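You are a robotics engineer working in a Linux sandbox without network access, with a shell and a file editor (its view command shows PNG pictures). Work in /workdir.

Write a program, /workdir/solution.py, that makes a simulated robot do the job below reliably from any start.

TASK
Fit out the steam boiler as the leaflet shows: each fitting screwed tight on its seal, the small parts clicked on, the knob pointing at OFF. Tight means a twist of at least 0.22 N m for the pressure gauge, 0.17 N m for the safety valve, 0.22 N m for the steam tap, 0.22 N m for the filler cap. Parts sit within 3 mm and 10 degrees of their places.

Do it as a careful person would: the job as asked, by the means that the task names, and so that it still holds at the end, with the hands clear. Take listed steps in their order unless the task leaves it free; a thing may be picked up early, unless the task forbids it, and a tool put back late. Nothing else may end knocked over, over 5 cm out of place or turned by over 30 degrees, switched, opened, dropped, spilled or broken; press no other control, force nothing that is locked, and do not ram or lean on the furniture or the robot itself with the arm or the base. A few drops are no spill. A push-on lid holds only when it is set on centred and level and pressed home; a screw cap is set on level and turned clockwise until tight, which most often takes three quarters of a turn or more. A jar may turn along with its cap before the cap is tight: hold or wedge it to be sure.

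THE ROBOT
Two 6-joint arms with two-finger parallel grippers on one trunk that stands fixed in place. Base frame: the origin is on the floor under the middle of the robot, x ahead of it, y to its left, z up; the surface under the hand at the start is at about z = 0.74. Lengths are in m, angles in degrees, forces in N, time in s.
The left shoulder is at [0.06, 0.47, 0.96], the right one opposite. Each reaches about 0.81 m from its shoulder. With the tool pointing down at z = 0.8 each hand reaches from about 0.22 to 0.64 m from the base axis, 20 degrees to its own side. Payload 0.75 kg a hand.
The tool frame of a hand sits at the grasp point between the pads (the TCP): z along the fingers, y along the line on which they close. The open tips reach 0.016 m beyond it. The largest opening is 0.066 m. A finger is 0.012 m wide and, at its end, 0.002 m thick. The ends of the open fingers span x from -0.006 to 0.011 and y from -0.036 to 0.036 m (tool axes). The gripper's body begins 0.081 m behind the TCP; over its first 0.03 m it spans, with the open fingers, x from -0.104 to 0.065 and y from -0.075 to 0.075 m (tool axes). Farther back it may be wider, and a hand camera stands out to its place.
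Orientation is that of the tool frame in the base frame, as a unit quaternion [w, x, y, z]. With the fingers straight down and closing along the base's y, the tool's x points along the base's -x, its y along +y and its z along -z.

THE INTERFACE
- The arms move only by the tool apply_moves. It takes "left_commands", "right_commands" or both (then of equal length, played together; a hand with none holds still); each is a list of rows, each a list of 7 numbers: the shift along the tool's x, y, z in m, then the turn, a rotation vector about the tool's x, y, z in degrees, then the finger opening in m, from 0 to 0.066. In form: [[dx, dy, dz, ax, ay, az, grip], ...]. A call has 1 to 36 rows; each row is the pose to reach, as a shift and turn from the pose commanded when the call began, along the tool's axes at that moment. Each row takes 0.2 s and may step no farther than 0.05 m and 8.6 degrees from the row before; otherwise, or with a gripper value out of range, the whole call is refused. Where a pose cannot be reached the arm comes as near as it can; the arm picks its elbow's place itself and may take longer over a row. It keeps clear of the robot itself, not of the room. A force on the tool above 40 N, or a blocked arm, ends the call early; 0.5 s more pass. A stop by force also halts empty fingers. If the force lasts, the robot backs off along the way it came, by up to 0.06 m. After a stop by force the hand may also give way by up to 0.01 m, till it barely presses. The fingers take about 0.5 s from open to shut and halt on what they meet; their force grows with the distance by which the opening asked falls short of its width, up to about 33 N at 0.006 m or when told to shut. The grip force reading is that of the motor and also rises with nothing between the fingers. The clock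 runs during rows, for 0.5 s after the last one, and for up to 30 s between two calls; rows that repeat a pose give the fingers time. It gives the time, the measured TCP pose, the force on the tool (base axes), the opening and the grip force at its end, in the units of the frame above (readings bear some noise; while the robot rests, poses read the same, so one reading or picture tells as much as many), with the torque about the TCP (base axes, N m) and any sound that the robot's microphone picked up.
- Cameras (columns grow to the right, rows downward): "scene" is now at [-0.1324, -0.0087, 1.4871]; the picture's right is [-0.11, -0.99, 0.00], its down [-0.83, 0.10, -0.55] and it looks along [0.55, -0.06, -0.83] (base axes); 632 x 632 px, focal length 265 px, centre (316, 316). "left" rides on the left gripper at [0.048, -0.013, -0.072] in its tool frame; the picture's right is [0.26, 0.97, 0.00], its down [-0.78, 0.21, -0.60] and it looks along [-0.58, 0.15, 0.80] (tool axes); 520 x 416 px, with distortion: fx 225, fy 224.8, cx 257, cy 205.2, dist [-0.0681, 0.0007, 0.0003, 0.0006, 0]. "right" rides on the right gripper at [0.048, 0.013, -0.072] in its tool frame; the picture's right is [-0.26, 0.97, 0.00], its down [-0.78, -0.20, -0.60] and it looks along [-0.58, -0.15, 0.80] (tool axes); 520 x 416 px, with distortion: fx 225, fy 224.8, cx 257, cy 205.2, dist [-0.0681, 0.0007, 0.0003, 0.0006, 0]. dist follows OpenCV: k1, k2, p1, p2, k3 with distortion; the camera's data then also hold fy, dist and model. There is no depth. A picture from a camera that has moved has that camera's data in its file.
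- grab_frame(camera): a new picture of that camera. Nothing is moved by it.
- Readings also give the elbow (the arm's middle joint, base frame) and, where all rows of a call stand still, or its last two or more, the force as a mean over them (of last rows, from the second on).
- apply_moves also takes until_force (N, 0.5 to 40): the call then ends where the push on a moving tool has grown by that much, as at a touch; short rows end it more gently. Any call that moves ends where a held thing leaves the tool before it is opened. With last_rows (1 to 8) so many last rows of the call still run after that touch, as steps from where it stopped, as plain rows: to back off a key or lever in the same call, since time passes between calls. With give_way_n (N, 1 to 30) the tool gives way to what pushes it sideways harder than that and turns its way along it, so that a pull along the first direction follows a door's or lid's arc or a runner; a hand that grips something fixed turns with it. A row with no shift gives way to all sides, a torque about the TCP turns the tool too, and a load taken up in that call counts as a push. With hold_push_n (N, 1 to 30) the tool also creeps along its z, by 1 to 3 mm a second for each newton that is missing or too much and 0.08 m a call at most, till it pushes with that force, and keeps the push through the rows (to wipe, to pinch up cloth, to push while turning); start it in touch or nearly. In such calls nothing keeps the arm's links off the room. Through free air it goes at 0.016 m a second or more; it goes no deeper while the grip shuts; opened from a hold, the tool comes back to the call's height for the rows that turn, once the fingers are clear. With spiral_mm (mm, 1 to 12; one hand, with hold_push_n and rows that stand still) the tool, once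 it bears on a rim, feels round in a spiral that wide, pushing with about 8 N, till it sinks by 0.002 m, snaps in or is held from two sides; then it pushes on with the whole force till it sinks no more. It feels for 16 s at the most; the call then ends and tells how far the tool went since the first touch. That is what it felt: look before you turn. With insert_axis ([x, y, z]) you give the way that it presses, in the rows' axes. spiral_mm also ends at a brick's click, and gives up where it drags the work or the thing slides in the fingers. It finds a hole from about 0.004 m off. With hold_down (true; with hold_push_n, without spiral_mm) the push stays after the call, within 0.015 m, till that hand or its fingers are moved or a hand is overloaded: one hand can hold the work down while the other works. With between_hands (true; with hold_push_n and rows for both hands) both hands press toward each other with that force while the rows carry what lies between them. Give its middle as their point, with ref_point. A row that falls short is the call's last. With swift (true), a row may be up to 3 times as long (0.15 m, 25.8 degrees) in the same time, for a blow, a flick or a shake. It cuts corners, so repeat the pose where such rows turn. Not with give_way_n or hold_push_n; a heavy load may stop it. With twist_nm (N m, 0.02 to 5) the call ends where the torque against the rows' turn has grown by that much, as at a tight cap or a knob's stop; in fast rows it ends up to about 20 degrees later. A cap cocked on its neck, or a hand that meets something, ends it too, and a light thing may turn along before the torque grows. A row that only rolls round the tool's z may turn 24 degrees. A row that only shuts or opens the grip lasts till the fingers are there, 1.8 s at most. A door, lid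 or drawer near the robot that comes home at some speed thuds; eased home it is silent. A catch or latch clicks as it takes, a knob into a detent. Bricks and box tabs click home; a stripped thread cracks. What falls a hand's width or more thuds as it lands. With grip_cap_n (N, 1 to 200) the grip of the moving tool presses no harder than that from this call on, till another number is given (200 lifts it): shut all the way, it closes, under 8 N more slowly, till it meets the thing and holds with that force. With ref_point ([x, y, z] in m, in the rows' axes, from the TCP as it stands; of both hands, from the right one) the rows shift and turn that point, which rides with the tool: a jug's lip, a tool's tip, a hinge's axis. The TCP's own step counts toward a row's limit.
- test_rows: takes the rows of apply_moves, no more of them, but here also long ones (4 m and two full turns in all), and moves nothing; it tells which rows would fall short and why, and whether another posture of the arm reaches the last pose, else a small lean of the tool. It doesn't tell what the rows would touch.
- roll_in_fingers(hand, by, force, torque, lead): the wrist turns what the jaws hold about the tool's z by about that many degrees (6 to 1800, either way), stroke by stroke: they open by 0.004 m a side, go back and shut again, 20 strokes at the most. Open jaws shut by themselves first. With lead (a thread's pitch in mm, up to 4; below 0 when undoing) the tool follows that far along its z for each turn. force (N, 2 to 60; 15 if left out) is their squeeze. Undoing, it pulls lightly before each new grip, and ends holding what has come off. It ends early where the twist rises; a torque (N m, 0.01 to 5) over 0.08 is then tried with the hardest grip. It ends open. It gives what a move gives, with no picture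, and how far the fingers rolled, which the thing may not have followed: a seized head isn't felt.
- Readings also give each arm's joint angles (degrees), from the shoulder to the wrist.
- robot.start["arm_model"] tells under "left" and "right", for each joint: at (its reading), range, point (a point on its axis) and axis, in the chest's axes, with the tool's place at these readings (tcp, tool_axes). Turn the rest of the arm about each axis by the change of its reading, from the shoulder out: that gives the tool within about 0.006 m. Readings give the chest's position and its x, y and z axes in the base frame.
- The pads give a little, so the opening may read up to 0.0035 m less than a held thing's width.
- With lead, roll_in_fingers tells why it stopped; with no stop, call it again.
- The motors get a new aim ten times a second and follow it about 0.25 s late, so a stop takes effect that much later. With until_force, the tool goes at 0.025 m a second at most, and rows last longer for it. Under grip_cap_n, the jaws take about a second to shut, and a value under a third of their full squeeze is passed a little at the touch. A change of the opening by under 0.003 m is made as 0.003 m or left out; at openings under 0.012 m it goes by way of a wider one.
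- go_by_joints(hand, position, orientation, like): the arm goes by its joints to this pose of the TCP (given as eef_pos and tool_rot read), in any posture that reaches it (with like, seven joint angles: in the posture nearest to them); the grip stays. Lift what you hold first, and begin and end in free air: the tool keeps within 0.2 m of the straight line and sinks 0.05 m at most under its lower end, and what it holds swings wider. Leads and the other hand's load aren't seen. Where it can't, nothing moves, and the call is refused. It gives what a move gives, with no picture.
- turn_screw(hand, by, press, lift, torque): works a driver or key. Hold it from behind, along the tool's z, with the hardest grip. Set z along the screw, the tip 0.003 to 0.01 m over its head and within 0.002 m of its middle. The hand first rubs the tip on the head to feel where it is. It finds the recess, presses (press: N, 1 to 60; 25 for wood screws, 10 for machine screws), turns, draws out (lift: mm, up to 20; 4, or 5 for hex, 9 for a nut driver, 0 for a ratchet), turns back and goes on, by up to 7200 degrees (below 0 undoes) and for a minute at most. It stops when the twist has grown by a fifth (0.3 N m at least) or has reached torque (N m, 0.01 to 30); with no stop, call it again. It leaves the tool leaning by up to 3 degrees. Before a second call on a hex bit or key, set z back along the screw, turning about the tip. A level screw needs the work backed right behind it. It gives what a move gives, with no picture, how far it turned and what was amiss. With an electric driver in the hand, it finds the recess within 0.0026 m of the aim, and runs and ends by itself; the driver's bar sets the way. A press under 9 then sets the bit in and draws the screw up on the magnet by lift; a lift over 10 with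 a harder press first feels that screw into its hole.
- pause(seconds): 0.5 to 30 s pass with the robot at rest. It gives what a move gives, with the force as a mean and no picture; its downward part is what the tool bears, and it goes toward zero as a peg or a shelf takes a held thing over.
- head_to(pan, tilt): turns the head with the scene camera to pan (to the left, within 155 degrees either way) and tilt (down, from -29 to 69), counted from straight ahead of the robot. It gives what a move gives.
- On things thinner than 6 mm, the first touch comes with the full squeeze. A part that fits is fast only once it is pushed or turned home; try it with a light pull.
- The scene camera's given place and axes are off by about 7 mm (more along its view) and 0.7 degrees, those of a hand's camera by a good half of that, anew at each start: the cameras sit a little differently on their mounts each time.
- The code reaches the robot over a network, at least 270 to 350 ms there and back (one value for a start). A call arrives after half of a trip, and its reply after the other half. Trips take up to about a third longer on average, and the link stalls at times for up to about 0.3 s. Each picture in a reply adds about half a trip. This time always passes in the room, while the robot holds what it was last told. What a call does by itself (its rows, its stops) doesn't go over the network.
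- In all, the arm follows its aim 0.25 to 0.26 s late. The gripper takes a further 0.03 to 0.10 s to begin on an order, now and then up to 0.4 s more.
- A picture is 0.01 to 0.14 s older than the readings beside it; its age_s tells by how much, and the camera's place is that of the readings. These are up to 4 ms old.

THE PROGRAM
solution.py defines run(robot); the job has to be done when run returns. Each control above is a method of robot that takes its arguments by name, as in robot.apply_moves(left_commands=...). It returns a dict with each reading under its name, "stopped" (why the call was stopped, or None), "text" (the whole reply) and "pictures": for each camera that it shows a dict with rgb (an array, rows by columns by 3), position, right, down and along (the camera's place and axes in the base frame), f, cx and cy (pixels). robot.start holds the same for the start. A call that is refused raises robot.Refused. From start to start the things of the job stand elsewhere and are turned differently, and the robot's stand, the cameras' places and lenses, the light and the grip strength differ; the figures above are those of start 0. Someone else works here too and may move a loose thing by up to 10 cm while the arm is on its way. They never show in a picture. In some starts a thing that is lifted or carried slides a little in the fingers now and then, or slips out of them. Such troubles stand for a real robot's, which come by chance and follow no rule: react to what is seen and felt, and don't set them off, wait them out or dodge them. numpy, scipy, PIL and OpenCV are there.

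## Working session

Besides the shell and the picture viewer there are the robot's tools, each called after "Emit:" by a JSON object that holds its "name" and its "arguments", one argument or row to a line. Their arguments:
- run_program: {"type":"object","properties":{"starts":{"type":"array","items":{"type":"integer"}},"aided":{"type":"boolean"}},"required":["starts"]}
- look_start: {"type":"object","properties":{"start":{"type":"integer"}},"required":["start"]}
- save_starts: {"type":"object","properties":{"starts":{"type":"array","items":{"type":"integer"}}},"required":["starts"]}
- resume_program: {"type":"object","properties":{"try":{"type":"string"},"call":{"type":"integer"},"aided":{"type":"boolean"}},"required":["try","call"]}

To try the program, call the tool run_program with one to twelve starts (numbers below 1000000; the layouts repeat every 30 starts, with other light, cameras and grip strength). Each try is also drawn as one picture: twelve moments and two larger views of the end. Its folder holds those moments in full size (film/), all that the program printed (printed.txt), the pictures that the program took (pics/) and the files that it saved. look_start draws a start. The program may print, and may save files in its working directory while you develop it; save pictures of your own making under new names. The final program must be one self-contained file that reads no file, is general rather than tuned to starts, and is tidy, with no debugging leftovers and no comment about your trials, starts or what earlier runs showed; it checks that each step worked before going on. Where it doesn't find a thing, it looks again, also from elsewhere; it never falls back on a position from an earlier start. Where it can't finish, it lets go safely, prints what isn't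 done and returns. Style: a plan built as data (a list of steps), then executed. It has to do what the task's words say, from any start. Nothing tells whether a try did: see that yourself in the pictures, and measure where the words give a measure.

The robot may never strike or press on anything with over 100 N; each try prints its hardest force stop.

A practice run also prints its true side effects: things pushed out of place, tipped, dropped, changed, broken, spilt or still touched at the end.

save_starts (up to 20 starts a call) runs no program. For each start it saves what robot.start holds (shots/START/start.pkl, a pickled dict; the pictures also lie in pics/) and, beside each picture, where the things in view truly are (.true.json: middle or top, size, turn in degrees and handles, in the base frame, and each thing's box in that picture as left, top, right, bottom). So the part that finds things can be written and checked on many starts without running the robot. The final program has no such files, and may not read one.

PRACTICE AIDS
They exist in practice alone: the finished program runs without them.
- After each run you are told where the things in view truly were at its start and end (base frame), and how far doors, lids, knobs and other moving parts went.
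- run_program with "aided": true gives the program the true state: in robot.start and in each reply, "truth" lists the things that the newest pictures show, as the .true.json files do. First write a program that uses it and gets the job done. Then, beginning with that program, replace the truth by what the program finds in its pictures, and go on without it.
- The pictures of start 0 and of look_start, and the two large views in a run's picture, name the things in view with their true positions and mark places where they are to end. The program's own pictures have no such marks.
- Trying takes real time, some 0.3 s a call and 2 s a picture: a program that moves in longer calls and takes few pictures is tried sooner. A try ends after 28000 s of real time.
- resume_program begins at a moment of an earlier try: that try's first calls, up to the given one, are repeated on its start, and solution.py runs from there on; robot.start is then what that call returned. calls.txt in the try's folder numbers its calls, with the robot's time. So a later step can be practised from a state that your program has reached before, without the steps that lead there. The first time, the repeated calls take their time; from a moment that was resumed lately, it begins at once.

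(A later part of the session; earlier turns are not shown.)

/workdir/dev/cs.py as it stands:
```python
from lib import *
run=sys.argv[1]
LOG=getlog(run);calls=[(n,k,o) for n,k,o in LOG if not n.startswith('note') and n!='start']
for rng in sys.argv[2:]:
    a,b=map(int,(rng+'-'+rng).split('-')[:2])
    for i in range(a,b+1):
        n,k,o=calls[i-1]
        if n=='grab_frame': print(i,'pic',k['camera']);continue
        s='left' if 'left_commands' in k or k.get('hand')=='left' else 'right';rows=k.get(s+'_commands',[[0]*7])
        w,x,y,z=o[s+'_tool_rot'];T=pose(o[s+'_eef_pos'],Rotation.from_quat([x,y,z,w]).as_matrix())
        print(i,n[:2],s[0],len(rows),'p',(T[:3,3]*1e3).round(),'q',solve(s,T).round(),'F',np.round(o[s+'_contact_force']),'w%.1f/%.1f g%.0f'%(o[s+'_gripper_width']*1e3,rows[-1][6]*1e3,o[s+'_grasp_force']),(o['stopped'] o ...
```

Emit:
{"name": "run_program", "arguments": {
  "starts": [37,60,62,64,69,71],
  "aided": true
}}

```text
start 37: the program ran to its end; ended at 368 s after 199 calls; force stops 0; side effects: none; picture: runs/078_start37/film.png
truly, at the start (base frame, m): blue seal middle [0.441, 0.448, 0.764], turned -54.0 degrees; red seal middle [0.482, 0.391, 0.764], turned -54.0 degrees; green seal middle [0.502, 0.492, 0.764], turned -54.0 degrees; black seal middle [0.543, 0.435, 0.764], turned -54.0 degrees; strainer middle [0.309, 0.444, 0.759], turned -17.0 degrees; pressure gauge middle [0.49, -0.227, 0.772], turned 36.0 degrees; safety valve middle [0.326, 0.063, 0.753], turned -97.0 degrees; steam tap middle [0.277, -0.228, 0.751], turned 92.0 degrees; filler cap middle [0.64, -0.113, 0.763], turned -146.0 degrees; red handwheel middle [0.393, -0.296, 0.748], turned -108.0 degrees; green lamp lens middle [0.572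, 0.279, 0.748], turned -122.0 degrees; heat knob middle [0.275, -0.036, 0.75], turned -177.0 degrees; blue outlet stopper middle [0.47, -0.334, 0.75], turned -109.0 degrees; stopper stand middle [0.305, -0.105, 0.75], turned -90.0 degrees; fitting board middle [0.484, -0.169, 0.75], turned -90.0 degrees; seal board middle [0.494, 0.443, 0.754], turned -54.0 degrees
truly, at the end (base frame, m): blue seal middle [0.456, 0.443, 0.764], turned -47.0 degrees; red seal middle [0.5, 0.39, 0.762], turned -40.0 degrees; green seal middle [0.512, 0.491, 0.763], turned -38.0 degrees; black seal middle [0.556, 0.441, 0.764], turned -53.0 degrees; strainer middle [0.309, 0.444, 0.759], turned -17.0 degrees; pressure gauge middle [0.49, -0.227, 0.772], turned 36.0 degrees; safety valve middle [0.326, 0.063, 0.753], turned -97.0 degrees; steam tap middle [0.277, -0.228, 0.751], turned 92.0 degrees; filler cap middle [0.64, -0.113, 0.763], turned -146.0 degrees; red handwheel middle [0.393, -0.296, 0.748], turned -108.0 degrees; heat knob middle [0.275, -0.036, 0.75], turned -177.0 degrees; blue outlet stopper middle [0.47, -0.334, 0.75], turned -109.0 degrees; seal board middle [0.505, 0.435, 0.754], turned -51.0 degrees; leaflet middle [0.776, 0.191, 0.873], turned -74.0 degrees; fitting board middle [0.484, -0.169, 0.75], turned -90.0 degrees; stopper stand middle [0.305, -0.105, 0.75], turned -90.0 degrees
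C+ | E+ | | C+ |

start 60: the program ran to its end; ended at 345 s after 173 calls; force stops 0; side effects: none; picture: runs/078_start60/film.png
truly, at the start (base frame, m): blue seal middle [0.454, 0.379, 0.764], turned -118.0 degrees; red seal middle [0.421, 0.317, 0.764], turned -118.0 degrees; green seal middle [0.52, 0.344, 0.764], turned -118.0 degrees; black seal middle [0.488, 0.282, 0.764], turned -118.0 degrees; strainer middle [0.291, 0.23, 0.759], turned 105.0 degrees; pressure gauge middle [0.568, -0.437, 0.762], turned 49.0 degrees; safety valve middle [0.642, -0.298, 0.753], turned 118.0 degrees; steam tap middle [0.306, -0.402, 0.751], turned 27.0 degrees; filler cap middle [0.57, -0.311, 0.773], turned 96.0 degrees; red handwheel middle [0.374, -0.261, 0.748], turned -95.0 degrees; green lamp lens middle [0.317, -0.007, 0.748], turned -40.0 degrees; heat knob middle [0.69, -0.182, 0.75], turned -176.0 degrees; blue outlet stopper middle [0.388, -0.466, 0.75], turned -123.0 degrees; stopper stand middle [0.305, -0.205, 0.75], turned -90.0 degrees; seal board middle [0.473, 0.329, 0.754], turned -118.0 degrees; fitting board middle [0.5, -0.305, 0.75], turned -90.0 degrees
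truly, at the end (base frame, m): blue seal middle [0.462, 0.38, 0.764], turned -118.0 degrees; red seal middle [0.428, 0.319, 0.764], turned -130.0 degrees; green seal middle [0.531, 0.337, 0.763], turned -116.0 degrees; black seal middle [0.5, 0.287, 0.764], turned -111.0 degrees; strainer middle [0.291, 0.23, 0.759], turned 105.0 degrees; pressure gauge middle [0.568, -0.437, 0.762], turned 49.0 degrees; safety valve middle [0.642, -0.298, 0.753], turned 118.0 degrees; steam tap middle [0.306, -0.402, 0.751], turned 27.0 degrees; filler cap middle [0.57, -0.311, 0.773], turned 96.0 degrees; red handwheel middle [0.374, -0.261, 0.748], turned -95.0 degrees; green lamp lens middle [0.317, -0.007, 0.748], turned -40.0 degrees; heat knob middle [0.69, -0.182, 0.75], turned -176.0 degrees; blue outlet stopper middle [0.388, -0.466, 0.75], turned -123.0 degrees; seal board middle [0.48, 0.329, 0.754], turned -119.0 degrees; stopper stand middle [0.305, -0.205, 0.75], turned -90.0 degrees; fitting board middle [0.5, -0.305, 0.75], turned -90.0 degrees
| | C+ | D- E- |

start 62: the program ran to its end; ended at 373 s after 190 calls; force stops 0; side effects: none; picture: runs/078_start62/film.png
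truly, at the start (base frame, m): red seal middle [0.566, 0.25, 0.764], turned -68.0 degrees; black seal middle [0.636, 0.278, 0.764], turned -68.0 degrees; strainer middle [0.333, 0.272, 0.759], turned -127.0 degrees; pressure gauge middle [0.337, -0.143, 0.762], turned 113.0 degrees; safety valve middle [0.58, -0.449, 0.763], turned -31.0 degrees; steam tap middle [0.666, -0.078, 0.751], turned -86.0 degrees; filler cap middle [0.606, -0.383, 0.773], turned -116.0 degrees; red handwheel middle [0.528, -0.553, 0.748], turned -112.0 degrees; red lamp lens middle [0.327, 0.062, 0.748], turned -59.0 degrees; green lamp lens middle [0.562, 0.145, 0.748], turned 55.0 degrees; heat knob middle [0.336, -0.434, 0.75], turned 135.0 degrees; blue outlet stopper middle [0.421, -0.275, 0.75], turned 83.0 degrees; stopper stand middle [0.355, -0.255, 0.75], turned -90.0 degrees; fitting board middle [0.577, -0.393, 0.75], turned -90.0 degrees; seal board middle [0.59, 0.298, 0.754], turned -68.0 degrees
truly, at the end (base frame, m): blue seal middle [0.546, 0.323, 0.767], turned -81.0 degrees; red seal middle [0.57, 0.248, 0.766], turned -75.0 degrees; green seal middle [0.621, 0.34, 0.763], turned -85.0 degrees; black seal middle [0.64, 0.281, 0.764], turned -68.0 degrees; strainer middle [0.333, 0.272, 0.759], turned -127.0 degrees; pressure gauge middle [0.337, -0.143, 0.762], turned 113.0 degrees; safety valve middle [0.58, -0.449, 0.763], turned -31.0 degrees; steam tap middle [0.666, -0.078, 0.751], turned -86.0 degrees; filler cap middle [0.606, -0.383, 0.773], turned -116.0 degrees; red handwheel middle [0.528, -0.553, 0.748], turned -112.0 degrees; red lamp lens middle [0.327, 0.062, 0.748], turned -59.0 degrees; heat knob middle [0.336, -0.434, 0.75], turned 135.0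 degrees; blue outlet stopper middle [0.421, -0.275, 0.75], turned 83.0 degrees; seal board middle [0.595, 0.3, 0.754], turned -68.0 degrees; stopper stand middle [0.355, -0.255, 0.75], turned -90.0 degrees; fitting board middle [0.577, -0.393, 0.75], turned -90.0 degrees
| E+ | B+ | C+ |

start 64: the program ran to its end; ended at 306 s after 169 calls; force stops 0; side effects: none; picture: runs/078_start64/film.png
truly, at the start (base frame, m): blue seal middle [0.508, 0.372, 0.764], turned -58.0 degrees; red seal middle [0.545, 0.313, 0.764], turned -58.0 degrees; green seal middle [0.571, 0.413, 0.764], turned -58.0 degrees; black seal middle [0.609, 0.353, 0.764], turned -58.0 degrees; strainer middle [0.352, 0.346, 0.759], turned 160.0 degrees; safety valve middle [0.307, -0.347, 0.753], turned 113.0 degrees; steam tap middle [0.301, -0.278, 0.751], turned -166.0 degrees; filler cap middle [0.648, -0.114, 0.763], turned 159.0 degrees; red handwheel middle [0.414, -0.27, 0.748], turned 94.0 degrees; green lamp lens middle [0.324, 0.14, 0.748], turned -124.0 degrees; heat knob middle [0.337, -0.037, 0.75], turned -26.0 degrees; blue outlet stopper middle [0.516, -0.12, 0.75], turned -1.0 degrees; stopper stand middle [0.355, -0.155, 0.75], turned -90.0 degrees; seal board middle [0.56, 0.364, 0.754], turned -58.0 degrees
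truly, at the end (base frame, m): blue seal middle [0.513, 0.372, 0.764], turned -42.0 degrees; red seal middle [0.547, 0.303, 0.767], turned -60.0 degrees; green seal middle [0.577, 0.4, 0.763], turned -58.0 degrees; black seal middle [0.61, 0.355, 0.764], turned -52.0 degrees; strainer middle [0.352, 0.346, 0.759], turned 160.0 degrees; safety valve middle [0.307, -0.347, 0.753], turned 113.0 degrees; steam tap middle [0.301, -0.278, 0.751], turned -166.0 degrees; filler cap middle [0.648, -0.114, 0.763], turned 159.0 degrees; red handwheel middle [0.414, -0.27, 0.748], turned 94.0 degrees; green lamp lens middle [0.324, 0.14, 0.748], turned -124.0 degrees; heat knob middle [0.337, -0.037, 0.75], turned -26.0 degrees; blue outlet stopper middle [0.516, -0.12, 0.75], turned -1.0 degrees; seal board middle [0.562, 0.358, 0.754], turned -58.0 degrees; leaflet middle [0.827, 0.13, 0.873], turned -91.0 degrees; stopper stand middle [0.355, -0.155, 0.75], turned -90.0 degrees; fitting board middle [0.55, -0.255, 0.75], turned -90.0 degrees
| B+ | D+ | E+ |

start 69: the program ran to its end; ended at 359 s after 187 calls; force stops 0; side effects: none; picture: runs/078_start69/film.png
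truly, at the start (base frame, m): red seal middle [0.525, 0.375, 0.764], turned -107.0 degrees; black seal middle [0.597, 0.353, 0.764], turned -107.0 degrees; strainer middle [0.372, 0.312, 0.759], turned 167.0 degrees; pressure gauge middle [0.661, -0.211, 0.762], turned -45.0 degrees; safety valve middle [0.371, -0.292, 0.753], turned 14.0 degrees; steam tap middle [0.643, -0.147, 0.751], turned -45.0 degrees; filler cap middle [0.45, -0.418, 0.763], turned -107.0 degrees; red handwheel middle [0.421, -0.223, 0.748], turned 87.0 degrees; red lamp lens middle [0.307, 0.256, 0.748], turned 25.0 degrees; green lamp lens middle [0.352, 0.105, 0.748], turned -60.0 degrees; heat knob middle [0.636, -0.382, 0.75], turned -34.0 degrees; blue outlet stopper middle [0.379, -0.095, 0.75], turned -140.0 degrees; stopper stand middle [0.355, -0.155, 0.75], turned -90.0 degrees; seal board middle [0.574, 0.397, 0.754], turned -107.0 degrees; fitting board middle [0.55, -0.255, 0.75], turned -90.0 degrees
truly, at the end (base frame, m): blue seal middle [0.553, 0.434, 0.764], turned -108.0 degrees; red seal middle [0.532, 0.366, 0.764], turned -111.0 degrees; green seal middle [0.629, 0.405, 0.763], turned -111.0 degrees; black seal middle [0.603, 0.344, 0.764], turned -109.0 degrees; strainer middle [0.372, 0.312, 0.759], turned 167.0 degrees; pressure gauge middle [0.661, -0.211, 0.762], turned -45.0 degrees; safety valve middle [0.371, -0.292, 0.753], turned 14.0 degrees; steam tap middle [0.643, -0.147, 0.751], turned -45.0 degrees; filler cap middle [0.45, -0.418, 0.763], turned -107.0 degrees; red handwheel middle [0.421, -0.223, 0.748], turned 87.0 degrees; red lamp lens middle [0.307, 0.256, 0.748], turned 25.0 degrees; green lamp lens middle [0.352, 0.105, 0.748], turned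 -60.0 degrees; heat knob middle [0.636, -0.382, 0.75], turned -34.0 degrees; blue outlet stopper middle [0.379, -0.095, 0.75], turned -140.0 degrees; seal board middle [0.581, 0.389, 0.754], turned -108.0 degrees; stopper stand middle [0.355, -0.155, 0.75], turned -90.0 degrees
| B+ | C- D- | E- A- |

start 71: the program ran to its end; ended at 351 s after 186 calls; force stops 0; side effects: none; picture: runs/078_start71/film.png
truly, at the start (base frame, m): blue seal middle [0.332, 0.28, 0.764], turned -68.0 degrees; red seal middle [0.358, 0.215, 0.764], turned -68.0 degrees; green seal middle [0.401, 0.308, 0.764], turned -68.0 degrees; black seal middle [0.428, 0.243, 0.764], turned -68.0 degrees; strainer middle [0.606, 0.095, 0.759], turned -137.0 degrees; pressure gauge middle [0.291, -0.201, 0.762], turned 163.0 degrees; safety valve middle [0.649, -0.309, 0.752], turned 117.0 degrees; steam tap middle [0.602, -0.109, 0.751], turned 167.0 degrees; filler cap middle [0.499, -0.331, 0.773], turned -127.0 degrees; red handwheel middle [0.298, -0.054, 0.748], turned -152.0 degrees; red lamp lens middle [0.329, 0.086, 0.748], turned -65.0 degrees; green lamp lens middle [0.287, 0.066, 0.748], turned 62.0 degrees; heat knob middle [0.331, -0.369, 0.75], turned -18.0 degrees; blue outlet stopper middle [0.318, -0.441, 0.75], turned -138.0 degrees; stopper stand middle [0.305, -0.305, 0.75], turned -90.0 degrees; seal board middle [0.382, 0.262, 0.754], turned -68.0 degrees
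truly, at the end (base frame, m): blue seal middle [0.333, 0.282, 0.767], turned -65.0 degrees; red seal middle [0.366, 0.215, 0.762], turned -70.0 degrees; green seal middle [0.402, 0.306, 0.764], turned -67.0 degrees; black seal middle [0.43, 0.243, 0.766], turned -67.0 degrees; strainer middle [0.606, 0.095, 0.759], turned -137.0 degrees; pressure gauge middle [0.291, -0.201, 0.762], turned 163.0 degrees; safety valve middle [0.649, -0.309, 0.752], turned 117.0 degrees; filler cap middle [0.499, -0.331, 0.773], turned -127.0 degrees; red handwheel middle [0.298, -0.054, 0.748], turned -152.0 degrees; red lamp lens middle [0.329, 0.086, 0.748], turned -65.0 degrees; green lamp lens middle [0.287, 0.066, 0.748], turned 62.0 degrees; heat knob middle [0.331, -0.369, 0.75], turned -18.0 degrees; blue outlet stopper middle [0.318, -0.441, 0.75], turned -138.0 degrees; seal board middle [0.382, 0.261, 0.754], turned -68.0 degrees; stopper stand middle [0.305, -0.305, 0.75], turned -90.0 degrees; fitting board middle [0.488, -0.421, 0.75], turned -67.0 degrees
B+ | | E+ | A+ |
```

```bash
cd /workdir; for d in runs/078_*; do echo == ${d:14}; tail -n +3 $d/trace.txt | sed 's/  */ /g; s/ t0//g; s/ b 0.754.*//' | cut -c1-170; done; cd dev; python3 cs.py 078_start60 54-66 | cut -c1-120
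```

```text
== 37
bla C OK c61 cost 0.3 [0.4 0.3 0.6] dz-1.5 15.8/10 z1:0 5.9/12 z8:6 t5 5.9/13 z48:46 t5
 carried 5.9/13 z8:6 t5
TROUBLE the left arm was stopped: stopped in row 2 (left hand): the held thing left the tool; the commanded pose is now the measured one [0.548, 0.449, 0.764] y-56.0 t30
gre E OK c120 cost 0.4 [-0.2 0.2 0.5] dz0.6 14.9/6 z1:0 t2 13.0/0 z5:2 t13 6.2/13 z8:4 t26 3.7/10 z15:9 t53 3.7/10 z54:47 t54
 carried 3.7/10 z20:14 t54
TROUBLE the green seal is not where it was [0.506, 0.49, 0.763] y-37.0 t54
TROUBLE the left arm was stopped: stopped in row 2 (left hand): the held thing left the tool; the commanded pose is now the measured one [0.498, 0.39, 0.763] y-37.0 t64
blu C OK c180 cost 0.3 [-0.1 -0.4 -0.8] dz0.7 6.5/16 z0:2 t13 3.7/13 z8:4 t42 3.4/12 z47:42 t49
 carried 3.4/12 z10:5 t49
== 60
TROUBLE the left arm was stopped: stopped in row 5 (left hand): the held thing left the tool; the commanded pose is now the measured one [0.498, 0.289, 0.764] y-108.0 t29
TROUBLE the left arm was stopped: stopped in row 2 (left hand): the held thing left the tool; the commanded pose is now the measured one [0.53, 0.336, 0.763] y-114.0 t54
red C OK c110 cost 0.3 [0.6 0. 0.1] dz-1.1 7.4/13 z1:2 t15 7.0/14 z8:10 t16 7.0/13 z48:48 t16
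 carried 7.0/13 z13:14 t16
blu D NO c139 cost 0.7 [ 0.3 -0.4 0. ] dz-0.3 12.2/0 z0:0 12.2/0 z7:0 0.7/0 z7:0 0.7/0 z14:0 0.7/0 z53:0
blu E NO c159 cost 0.4 [-0.2 0.2 0.3] dz-0.3 13.3/3 z0:0 12.6/0 z4:0 0.0/25 z5:0 0.0/25 z14:0 0.0/25 z53:0
== 62
TROUBLE the left arm was stopped: stopped in row 2 (left hand): the held thing left the tool; the commanded pose is now the measured one [0.636, 0.279, 0.766] y-68.0 t5
gre E OK c99 cost 0.4 [-0.4 0.7 0.7] dz0.7 13.8/3 z1:0 t1 12.8/0 z7:2 t14 3.5/11 z15:5 t47 3.5/12 z23:13 t47 3.5/12 z62:52 t48
 carried 3.5/12 z27:17 t48
TROUBLE the green seal is not where it was [0.615, 0.34, 0.763] y-89.0 t57
red B OK c137 cost 0.6 [ 0.2 -0.1 -0. ] dz0.1 5.4/14 z1:2 t11 3.5/11 z10:6 t36 3.5/12 z46:41 t38
 carried 3.5/11 z13:8 t38
blu C OK c168 cost 0.3 [-0.2 -0.3 -0.8] dz-0.4 11.8/10 z-1:1 t4 3.5/13 z8:4 t40 3.5/13 z47:43 t40
 carried 3.5/13 z11:8 t41
TROUBLE something is in the way of the left hand [0.545, 0.322, 0.767] y-85.0 t32
== 64
askew [0.609, 0.358, 0.777] y-53.0 t36
gre B OK c69 cost 0.6 [ 0.5 -0.6 -0.4] dz-1.3 6.1/25 z0:2 t10 4.7/10 z6:4 t25 3.6/11 z43:37 t41
 carried 3.6/12 z13:8 t40
TROUBLE the green seal is not where it was [0.578, 0.403, 0.763] y-64.0 t54
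red D OK c106 cost 0.7 [-0.2 0.6 0.1] dz-0.3 12.0/0 z0:0 t1 12.0/0 z5:2 t11 3.5/14 z11:5 t36 3.5/15 z19:12 t40 3.5/15 z58:51 t40
 carried 3.5/14 z22:15 t40
blu E OK c139 cost 0.4 [-0.3 0. 0.5] dz0.1 14.0/1 z0:0 t2 13.5/0 z5:2 t14 4.3/14 z9:4 t37 3.6/12 z16:10 t50 3.6/11 z55:48 t50
 carried 3.6/12 z19:13 t50
== 69
TROUBLE the left arm was stopped: stopped in row 8 (left hand): the held thing left the tool; the commanded pose is now the measured one [0.601, 0.347, 0.764] y-108.0
gre B OK c85 cost 0.6 [0.5 0.1 0.3] dz-1.3 5.8/12 z1:1 t8 4.8/10 z7:4 t23 3.4/12 z44:38 t37
 carried 3.7/12 z13:7 t34
TROUBLE the left arm was stopped: stopped in row 2 (left hand): the held thing left the tool; the commanded pose is now the measured one [0.629, 0.405, 0.763] y-111.0 t55
red C NO c116 cost 0.3 [-0. 0.4 -0.4] dz0.3 0.0/4 z0:0 0.0/4 z8:0 0.0/4 z45:0
red D NO c132 cost 0.7 [-0.3 -0.6 0.1] dz0.3 11.9/0 z0:0 11.9/0 z4:0 0.7/0 z5:0 0.7/0 z11:0 0.7/0 z52:0
blu E NO c153 cost 0.4 [ 0.2 -0.2 -0.7] dz0.3 12.9/0 z0:0 12.9/0 z4:0 0.0/20 z4:0 0.0/20 z11:0 0.0/20 z51:0
blu A NO c176 cost 0.6 [0.3 0. 0.7] dz0.3 0.3/0 z0:1 t10 0.3/0 z8:0 0.3/0 z49:0
== 71
bla B OK c69 cost 0.6 [-0.7 1.7 2.1] dz-1.3 13.0/9 z-0:0 5.9/14 z7:7 t4 5.9/14 z46:45 t4
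 carried 5.9/14 z13:12 t5
askew [0.431, 0.247, 0.767] y-68.0 t12
TROUBLE the left arm was stopped: stopped in row 2 (left hand): the held thing left the tool; the commanded pose is now the measured one [0.402, 0.31, 0.765] y-66.0 t3
red E OK c132 cost 0.4 [-0.2 0.6 1.1] dz-0.5 15.8/9 z0:0 t1 13.0/0 z6:2 t17 4.8/12 z9:4 t34 3.6/13 z16:8 t50 3.6/13 z54:46 t50
 carried 3.6/12 z20:12 t51
blu A OK c166 cost 0.6 [0.2 0.4 0.2] dz-0.7 5.9/14 z0:1 t10 3.8/12 z8:4 t39 3.8/12 z46:42 t39
 carried 3.8/12 z13:9 t40
54 pic left
55 ap l 7 p [455. 277. 787.] q [-43.  33. 111.  64.  47. 139.] F [-6.  5.  6.] w31.1/31.0 g0 
56 pic left
57 ap l 2 p [457. 277. 782.] q [-43.  34. 111.  66.  46. 137.] F [-6.  6.  6.] w31.1/31.0 g0 
58 ap l 2 p [457. 276. 778.] q [-44.  35. 111.  66.  46. 136.] F [-7.  6.  6.] w31.1/31.0 g0 
59 ap l 2 p [456. 276. 775.] q [-44.  35. 111.  67.  46. 136.] F [-5.  4.  6.] w31.1/31.0 g0 
60 ap l 2 p [456. 276. 772.] q [-44.  36. 111.  67.  46. 136.] F [-7.  8.  7.] w31.1/31.0 g0 
61 ap l 2 p [456. 276. 772.] q [-44.  36. 111.  67.  46. 136.] F [-9.  9.  5.] w31.1/31.0 g0 
62 ap l 2 p [456. 276. 772.] q [-44.  36. 110.  67.  46. 136.] F [-7.  8.  5.] w31.1/31.0 g0 
63 ap l 2 p [457. 277. 773.] q [-44.  36. 111.  67.  46. 136.] F [-8.  9.  6.] w31.1/31.0 g0 
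64 pic left
65 ap l 2 p [458. 276. 773.] q [-44.  36. 110.  68.  47. 136.] F [-8.  8.  6.] w6.3/0.0 g28 
66 pic left
```

```bash
cd /workdir; cp -r src dev/src_v9; cat src/e_vision.py | sed -n 60,211p; cat dev/sub.py
```

```text
        """Row and column indices of the cells that hold these pixels."""
        index = ((np.clip(pixels, 0, self.size - 1) + 0.5) / cell).astype(int)
        return index[..., 1], index[..., 0]

    def likeness(self, materials, pixels):
        return self.maps[(materials, *self.cells(pixels))] / 255


class Backdrop:
    """What the known bodies hide in a view, and which colours they account for."""
    CELL = 4

    def __init__(self, view, bodies):
        columns, rows = -(-view.size // self.CELL)
        pixels = (np.mgrid[:rows, :columns][::-1].reshape(2, -1).T + 0.5) * self.CELL - 0.5
        distance, material = (a.reshape(rows, columns) for a in cast(bodies, view.rays(pixels)))
        self.view, self.distance = view, distance
        colourless = (STEEL, GREY, BLACK, WHITE, PALE)
        self.fresh = np.array([cv2.erode((~np.isin(material, colourless if kind in colourless else kind))
                                         .astype(np.uint8), np.ones((3, 3))) for kind in range(NOTHING + 1)])

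    def evidence(self, points, materials):
        """For points in the camera's frame: whether each would show, and whether its material shows there."""
        pixels = self.view.project(points)
        cells = self.view.cells(pixels, self.CELL)
        shows = self.view.contains(pixels) & (self.distance[cells] > norm(points, axis=-1) * 0.95 - 0.004)
        return shows * self.fresh[(materials, *cells)], self.view.likeness(materials, pixels)

    def overlap(self, shape, poses):
        """How well the shape, at each pose, covers pixels of its own colours: 1 at best, 0 where unseen."""
        points, normals, materials = shape.skin
        points = apply(poses, points)
        facing = np.maximum(-(normals @ np.swapaxes(poses[:, :3, :3], 1, 2) * unit(points)).sum(-1), 0)
        shows, likeness = self.evidence(points, materials)
        return (facing * shows * (likeness - 0.35) / 0.65).sum(1) / (facing.sum(1) + 1e-9)


def search(score, covariance, seeds=None, rounds=8):
    """The parameters that score best near any of the seeds, bred from the best so far in ever smaller steps."""
    rng = np.random.default_rng(0)
    root = np.linalg.cholesky(covariance)
    seeds = np.zeros((1, len(root))) if seeds is None else seeds
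    kept = np.c_[np.zeros(seeds.shape), seeds, score(seeds)]
    for i in range(rounds):
        young = np.resize(kept, (max(160, 3 * len(kept)), kept.shape[1]))
        z, seed = np.split(young[:, :-1], 2, axis=1)
        z += rng.normal(size=z.shape) * (rng.random(z.shape) < 0.6) * 1.2 * 0.7 ** i
        young[:, -1] = score(seed + z @ root.T) - 0.006 * (z ** 2).sum(1)
        kept = np.vstack([kept, young])
        kept = kept[np.argsort(-kept[:, -1])[:max(4, 32 >> i // 2)]]
    z, seed = np.split(kept[0, :-1], 2)
    return seed + root @ z, kept[0, -1]


class Outline:
    """The open outline of a shape in a view, and the picture's edges that lie nearest to it."""

    def __init__(self, view, shape, T, others, reach):
        eye = -T[:3, 3] @ T[:3, :3]
        edges = [solid.outline(eye) for solid in shape.solids]
        inner = np.repeat([solid.material for solid in shape.solids], [len(edge[0]) for edge in edges])
        start, end, outward = (np.vstack(column) for column in zip(*edges))
        start, end, outward = apply(T, start), apply(T, end), outward @ T[:3, :3].T
        lengths = norm(np.cross(unit(start), unit(end)), axis=1) * view.focal[0]
        marks = np.arange(1.0, lengths.sum(), max(2.5, lengths.sum() / 700))
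        i = np.searchsorted(np.cumsum(lengths), marks)
        points = end[i] + ((np.cumsum(lengths)[i] - marks) / lengths[i])[:, None] * (start - end)[i]
        framed = view.contains(view.project(points)) & (points[:, 2] > 0.55 * norm(points[:, :2], axis=1))
        points, i = points[framed], i[framed]
        side = unit(np.cross(points, (end - start)[i]))
        side *= np.sign((side * outward[i]).sum(1) + 1e-12)[:, None] / view.focal[0]
        rays = np.vstack([unit(unit(points) + k * side) for k in (-1.5, 0.3, 1.5)])
        distance, material = (a.reshape(3, -1) for a in cast([(shape, T)] + others, rays))
        depth = norm(points, axis=1)
        alone = (material[1] == material[2]) | (material[1] == VAGUE)
        open_ = (material[0] == inner[i]) & (material[2] != inner[i]) & alone \
            & (distance[1] > depth - 0.0015) & (distance[2] > depth - 0.006)
        self.points, self.count = points[open_], open_.sum()
        if self.count:
            self.match(view, unit(end - start)[i][open_], side[open_], inner[i][open_], material[2][open_], reach)

    def match(self, view, tangent, side, inner, outer, reach):
        pixels = view.project(self.points)
        along = unit(view.project(self.points + 1e-4 * tangent) - pixels)
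        across = along[:, ::-1] * [1, -1]
        across *= np.sign(((view.project(self.points + 0.02 * side) - pixels) * across).sum(1))[:, None]
        steps = np.arange(-reach - 2, reach + 2.01, 0.5)
        line = pixels[:, None] + steps[:, None] * across[:, None]
        tones = sum(cv2.remap(view.rgb, (line + k * along[:, None]).astype(np.float32), None, cv2.INTER_CUBIC,
                              borderMode=cv2.BORDER_REPLICATE) / 765 for k in (-0.8, 0, 0.8)) @ TONES.T
        slope = norm(tones[:, 2:] - tones[:, :-2], axis=2)
        before, here, after = slope[:, 2:-4], slope[:, 3:-3], slope[:, 4:-2]
        fall = [maps[:, :-8] - maps[:, 8:] for maps in (view.likeness(m[:, None], line) for m in (inner, outer))]
        contrast = np.clip(np.maximum(fall[0], 0.5 * (fall[0] - fall[1])) + 0.5 * (inner == VAGUE)[:, None], 0, 1)
        merit = here / (here + 0.08) * (0.4 + 0.6 * contrast) * np.exp(-0.5 * (steps[4:-4] / (0.8 * reach)) ** 2)
        merit *= (here >= before) & (here > after)
        best = np.arange(self.count), merit.argmax(1)
        a, b, c = before[best], here[best], after[best]
        self.offset = steps[4:-4][best[1]] + 0.25 * np.clip((a - c) / (a - 2 * b + c - 1e-9), -2, 2)
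        self.weight = (merit[best] > 0) * b ** 2 / (b ** 2 + 0.04 ** 2) * (0.4 + 0.6 * contrast[best])
        moves = [np.broadcast_to(axis, self.points.shape) for axis in np.eye(3)]
        moves += [np.radians(np.cross(axis, self.points)) for axis in np.eye(3)]
        self.rates = np.stack([((view.project(self.points + 1e-6 * move) - pixels) * across).sum(1) * 1e6
                               for move in moves], 1)

    @property
    def support(self):
        """How many points of the outline lie on an edge of the right colours."""
        return (self.weight * np.exp(-(self.offset / 1.2) ** 2)).sum() if self.count else 0.0


VIEW_DOUBT = np.diag([0.15 * MM] * 3 + [0.07] * 3) ** 2


def fit(targets, covariance, x=None, reaches=(6, 5, 4, 3, 2, 2)):
    """Moves parameters till outlines lie on edges. A target is (view, shape, place, other bodies), where
    place(x) is the shape's pose in that view. Returns the parameters, their covariance and the outlines."""
    prior = np.linalg.inv(covariance)
    x = np.zeros(len(prior)) if x is None else x
    probe = np.sqrt(np.diag(covariance)) * 1e-3
    for reach in reaches:
        outlines, terms = [], []
        for view, shape, place, others in targets:
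            poses = place(np.vstack([x, x + np.diag(probe)]))
            outlines.append(Outline(view, shape, poses[0], others, reach))
            if outlines[-1].count > 5:
                moves = poses[1:] @ inverse(poses[0])
                terms.append((outlines[-1], np.c_[moves[:, :3, 3], turn_of(moves[:, :3, :3])].T / probe))
        twists = [np.zeros(6) for _ in terms]
        for width in (0.8, 0.5, 0.35, 0.3):
            information, pull, sums = prior.copy(), -prior @ x, []
            for (outline, chain), twist in zip(terms, twists):
                weight = outline.weight / (1 + ((outline.rates @ twist - outline.offset) / (width * reach)) ** 2) ** 2
                H, g = outline.rates.T @ (weight[:, None] * outline.rates), outline.rates.T @ (weight * outline.offset)
                soften = np.linalg.inv(np.eye(6) + H @ VIEW_DOUBT)
                sums.append((soften @ H, soften @ g))
                information += chain.T @ sums[-1][0] @ chain
                pull += chain.T @ sums[-1][1]
            step = np.linalg.solve(information, pull)
            twists = [chain @ step + VIEW_DOUBT @ (g - H @ chain @ step) for (_, chain), (H, g) in zip(terms, sums)]
        x = x + step
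    return x, np.linalg.inv(information), outlines


def agreement(outlines):
    """The share of the outlines that the pictures bear out."""
    return sum(outline.support for outline in outlines) / (sum(outline.count for outline in outlines) + 10)


def vary(T, centre, x):
    """T turned about its own z by x[6], then nudged by x[:6] about a centre given in its own frame."""
    return nudge(T, x[..., :6], apply(T, centre)) @ rot('z', x[..., 6])
def sub(f,a,b,n=1):
    f='/workdir/src/'+[x for x in __import__('os').listdir('/workdir/src') if x.startswith(f+'_')][0] if len(f)==1 else f
    s=open(f).read();assert a in s,(f,a);assert n==0 or s.count(a)==n,(f,a,s.count(a));open(f,'w').write(s.replace(a,b))
```

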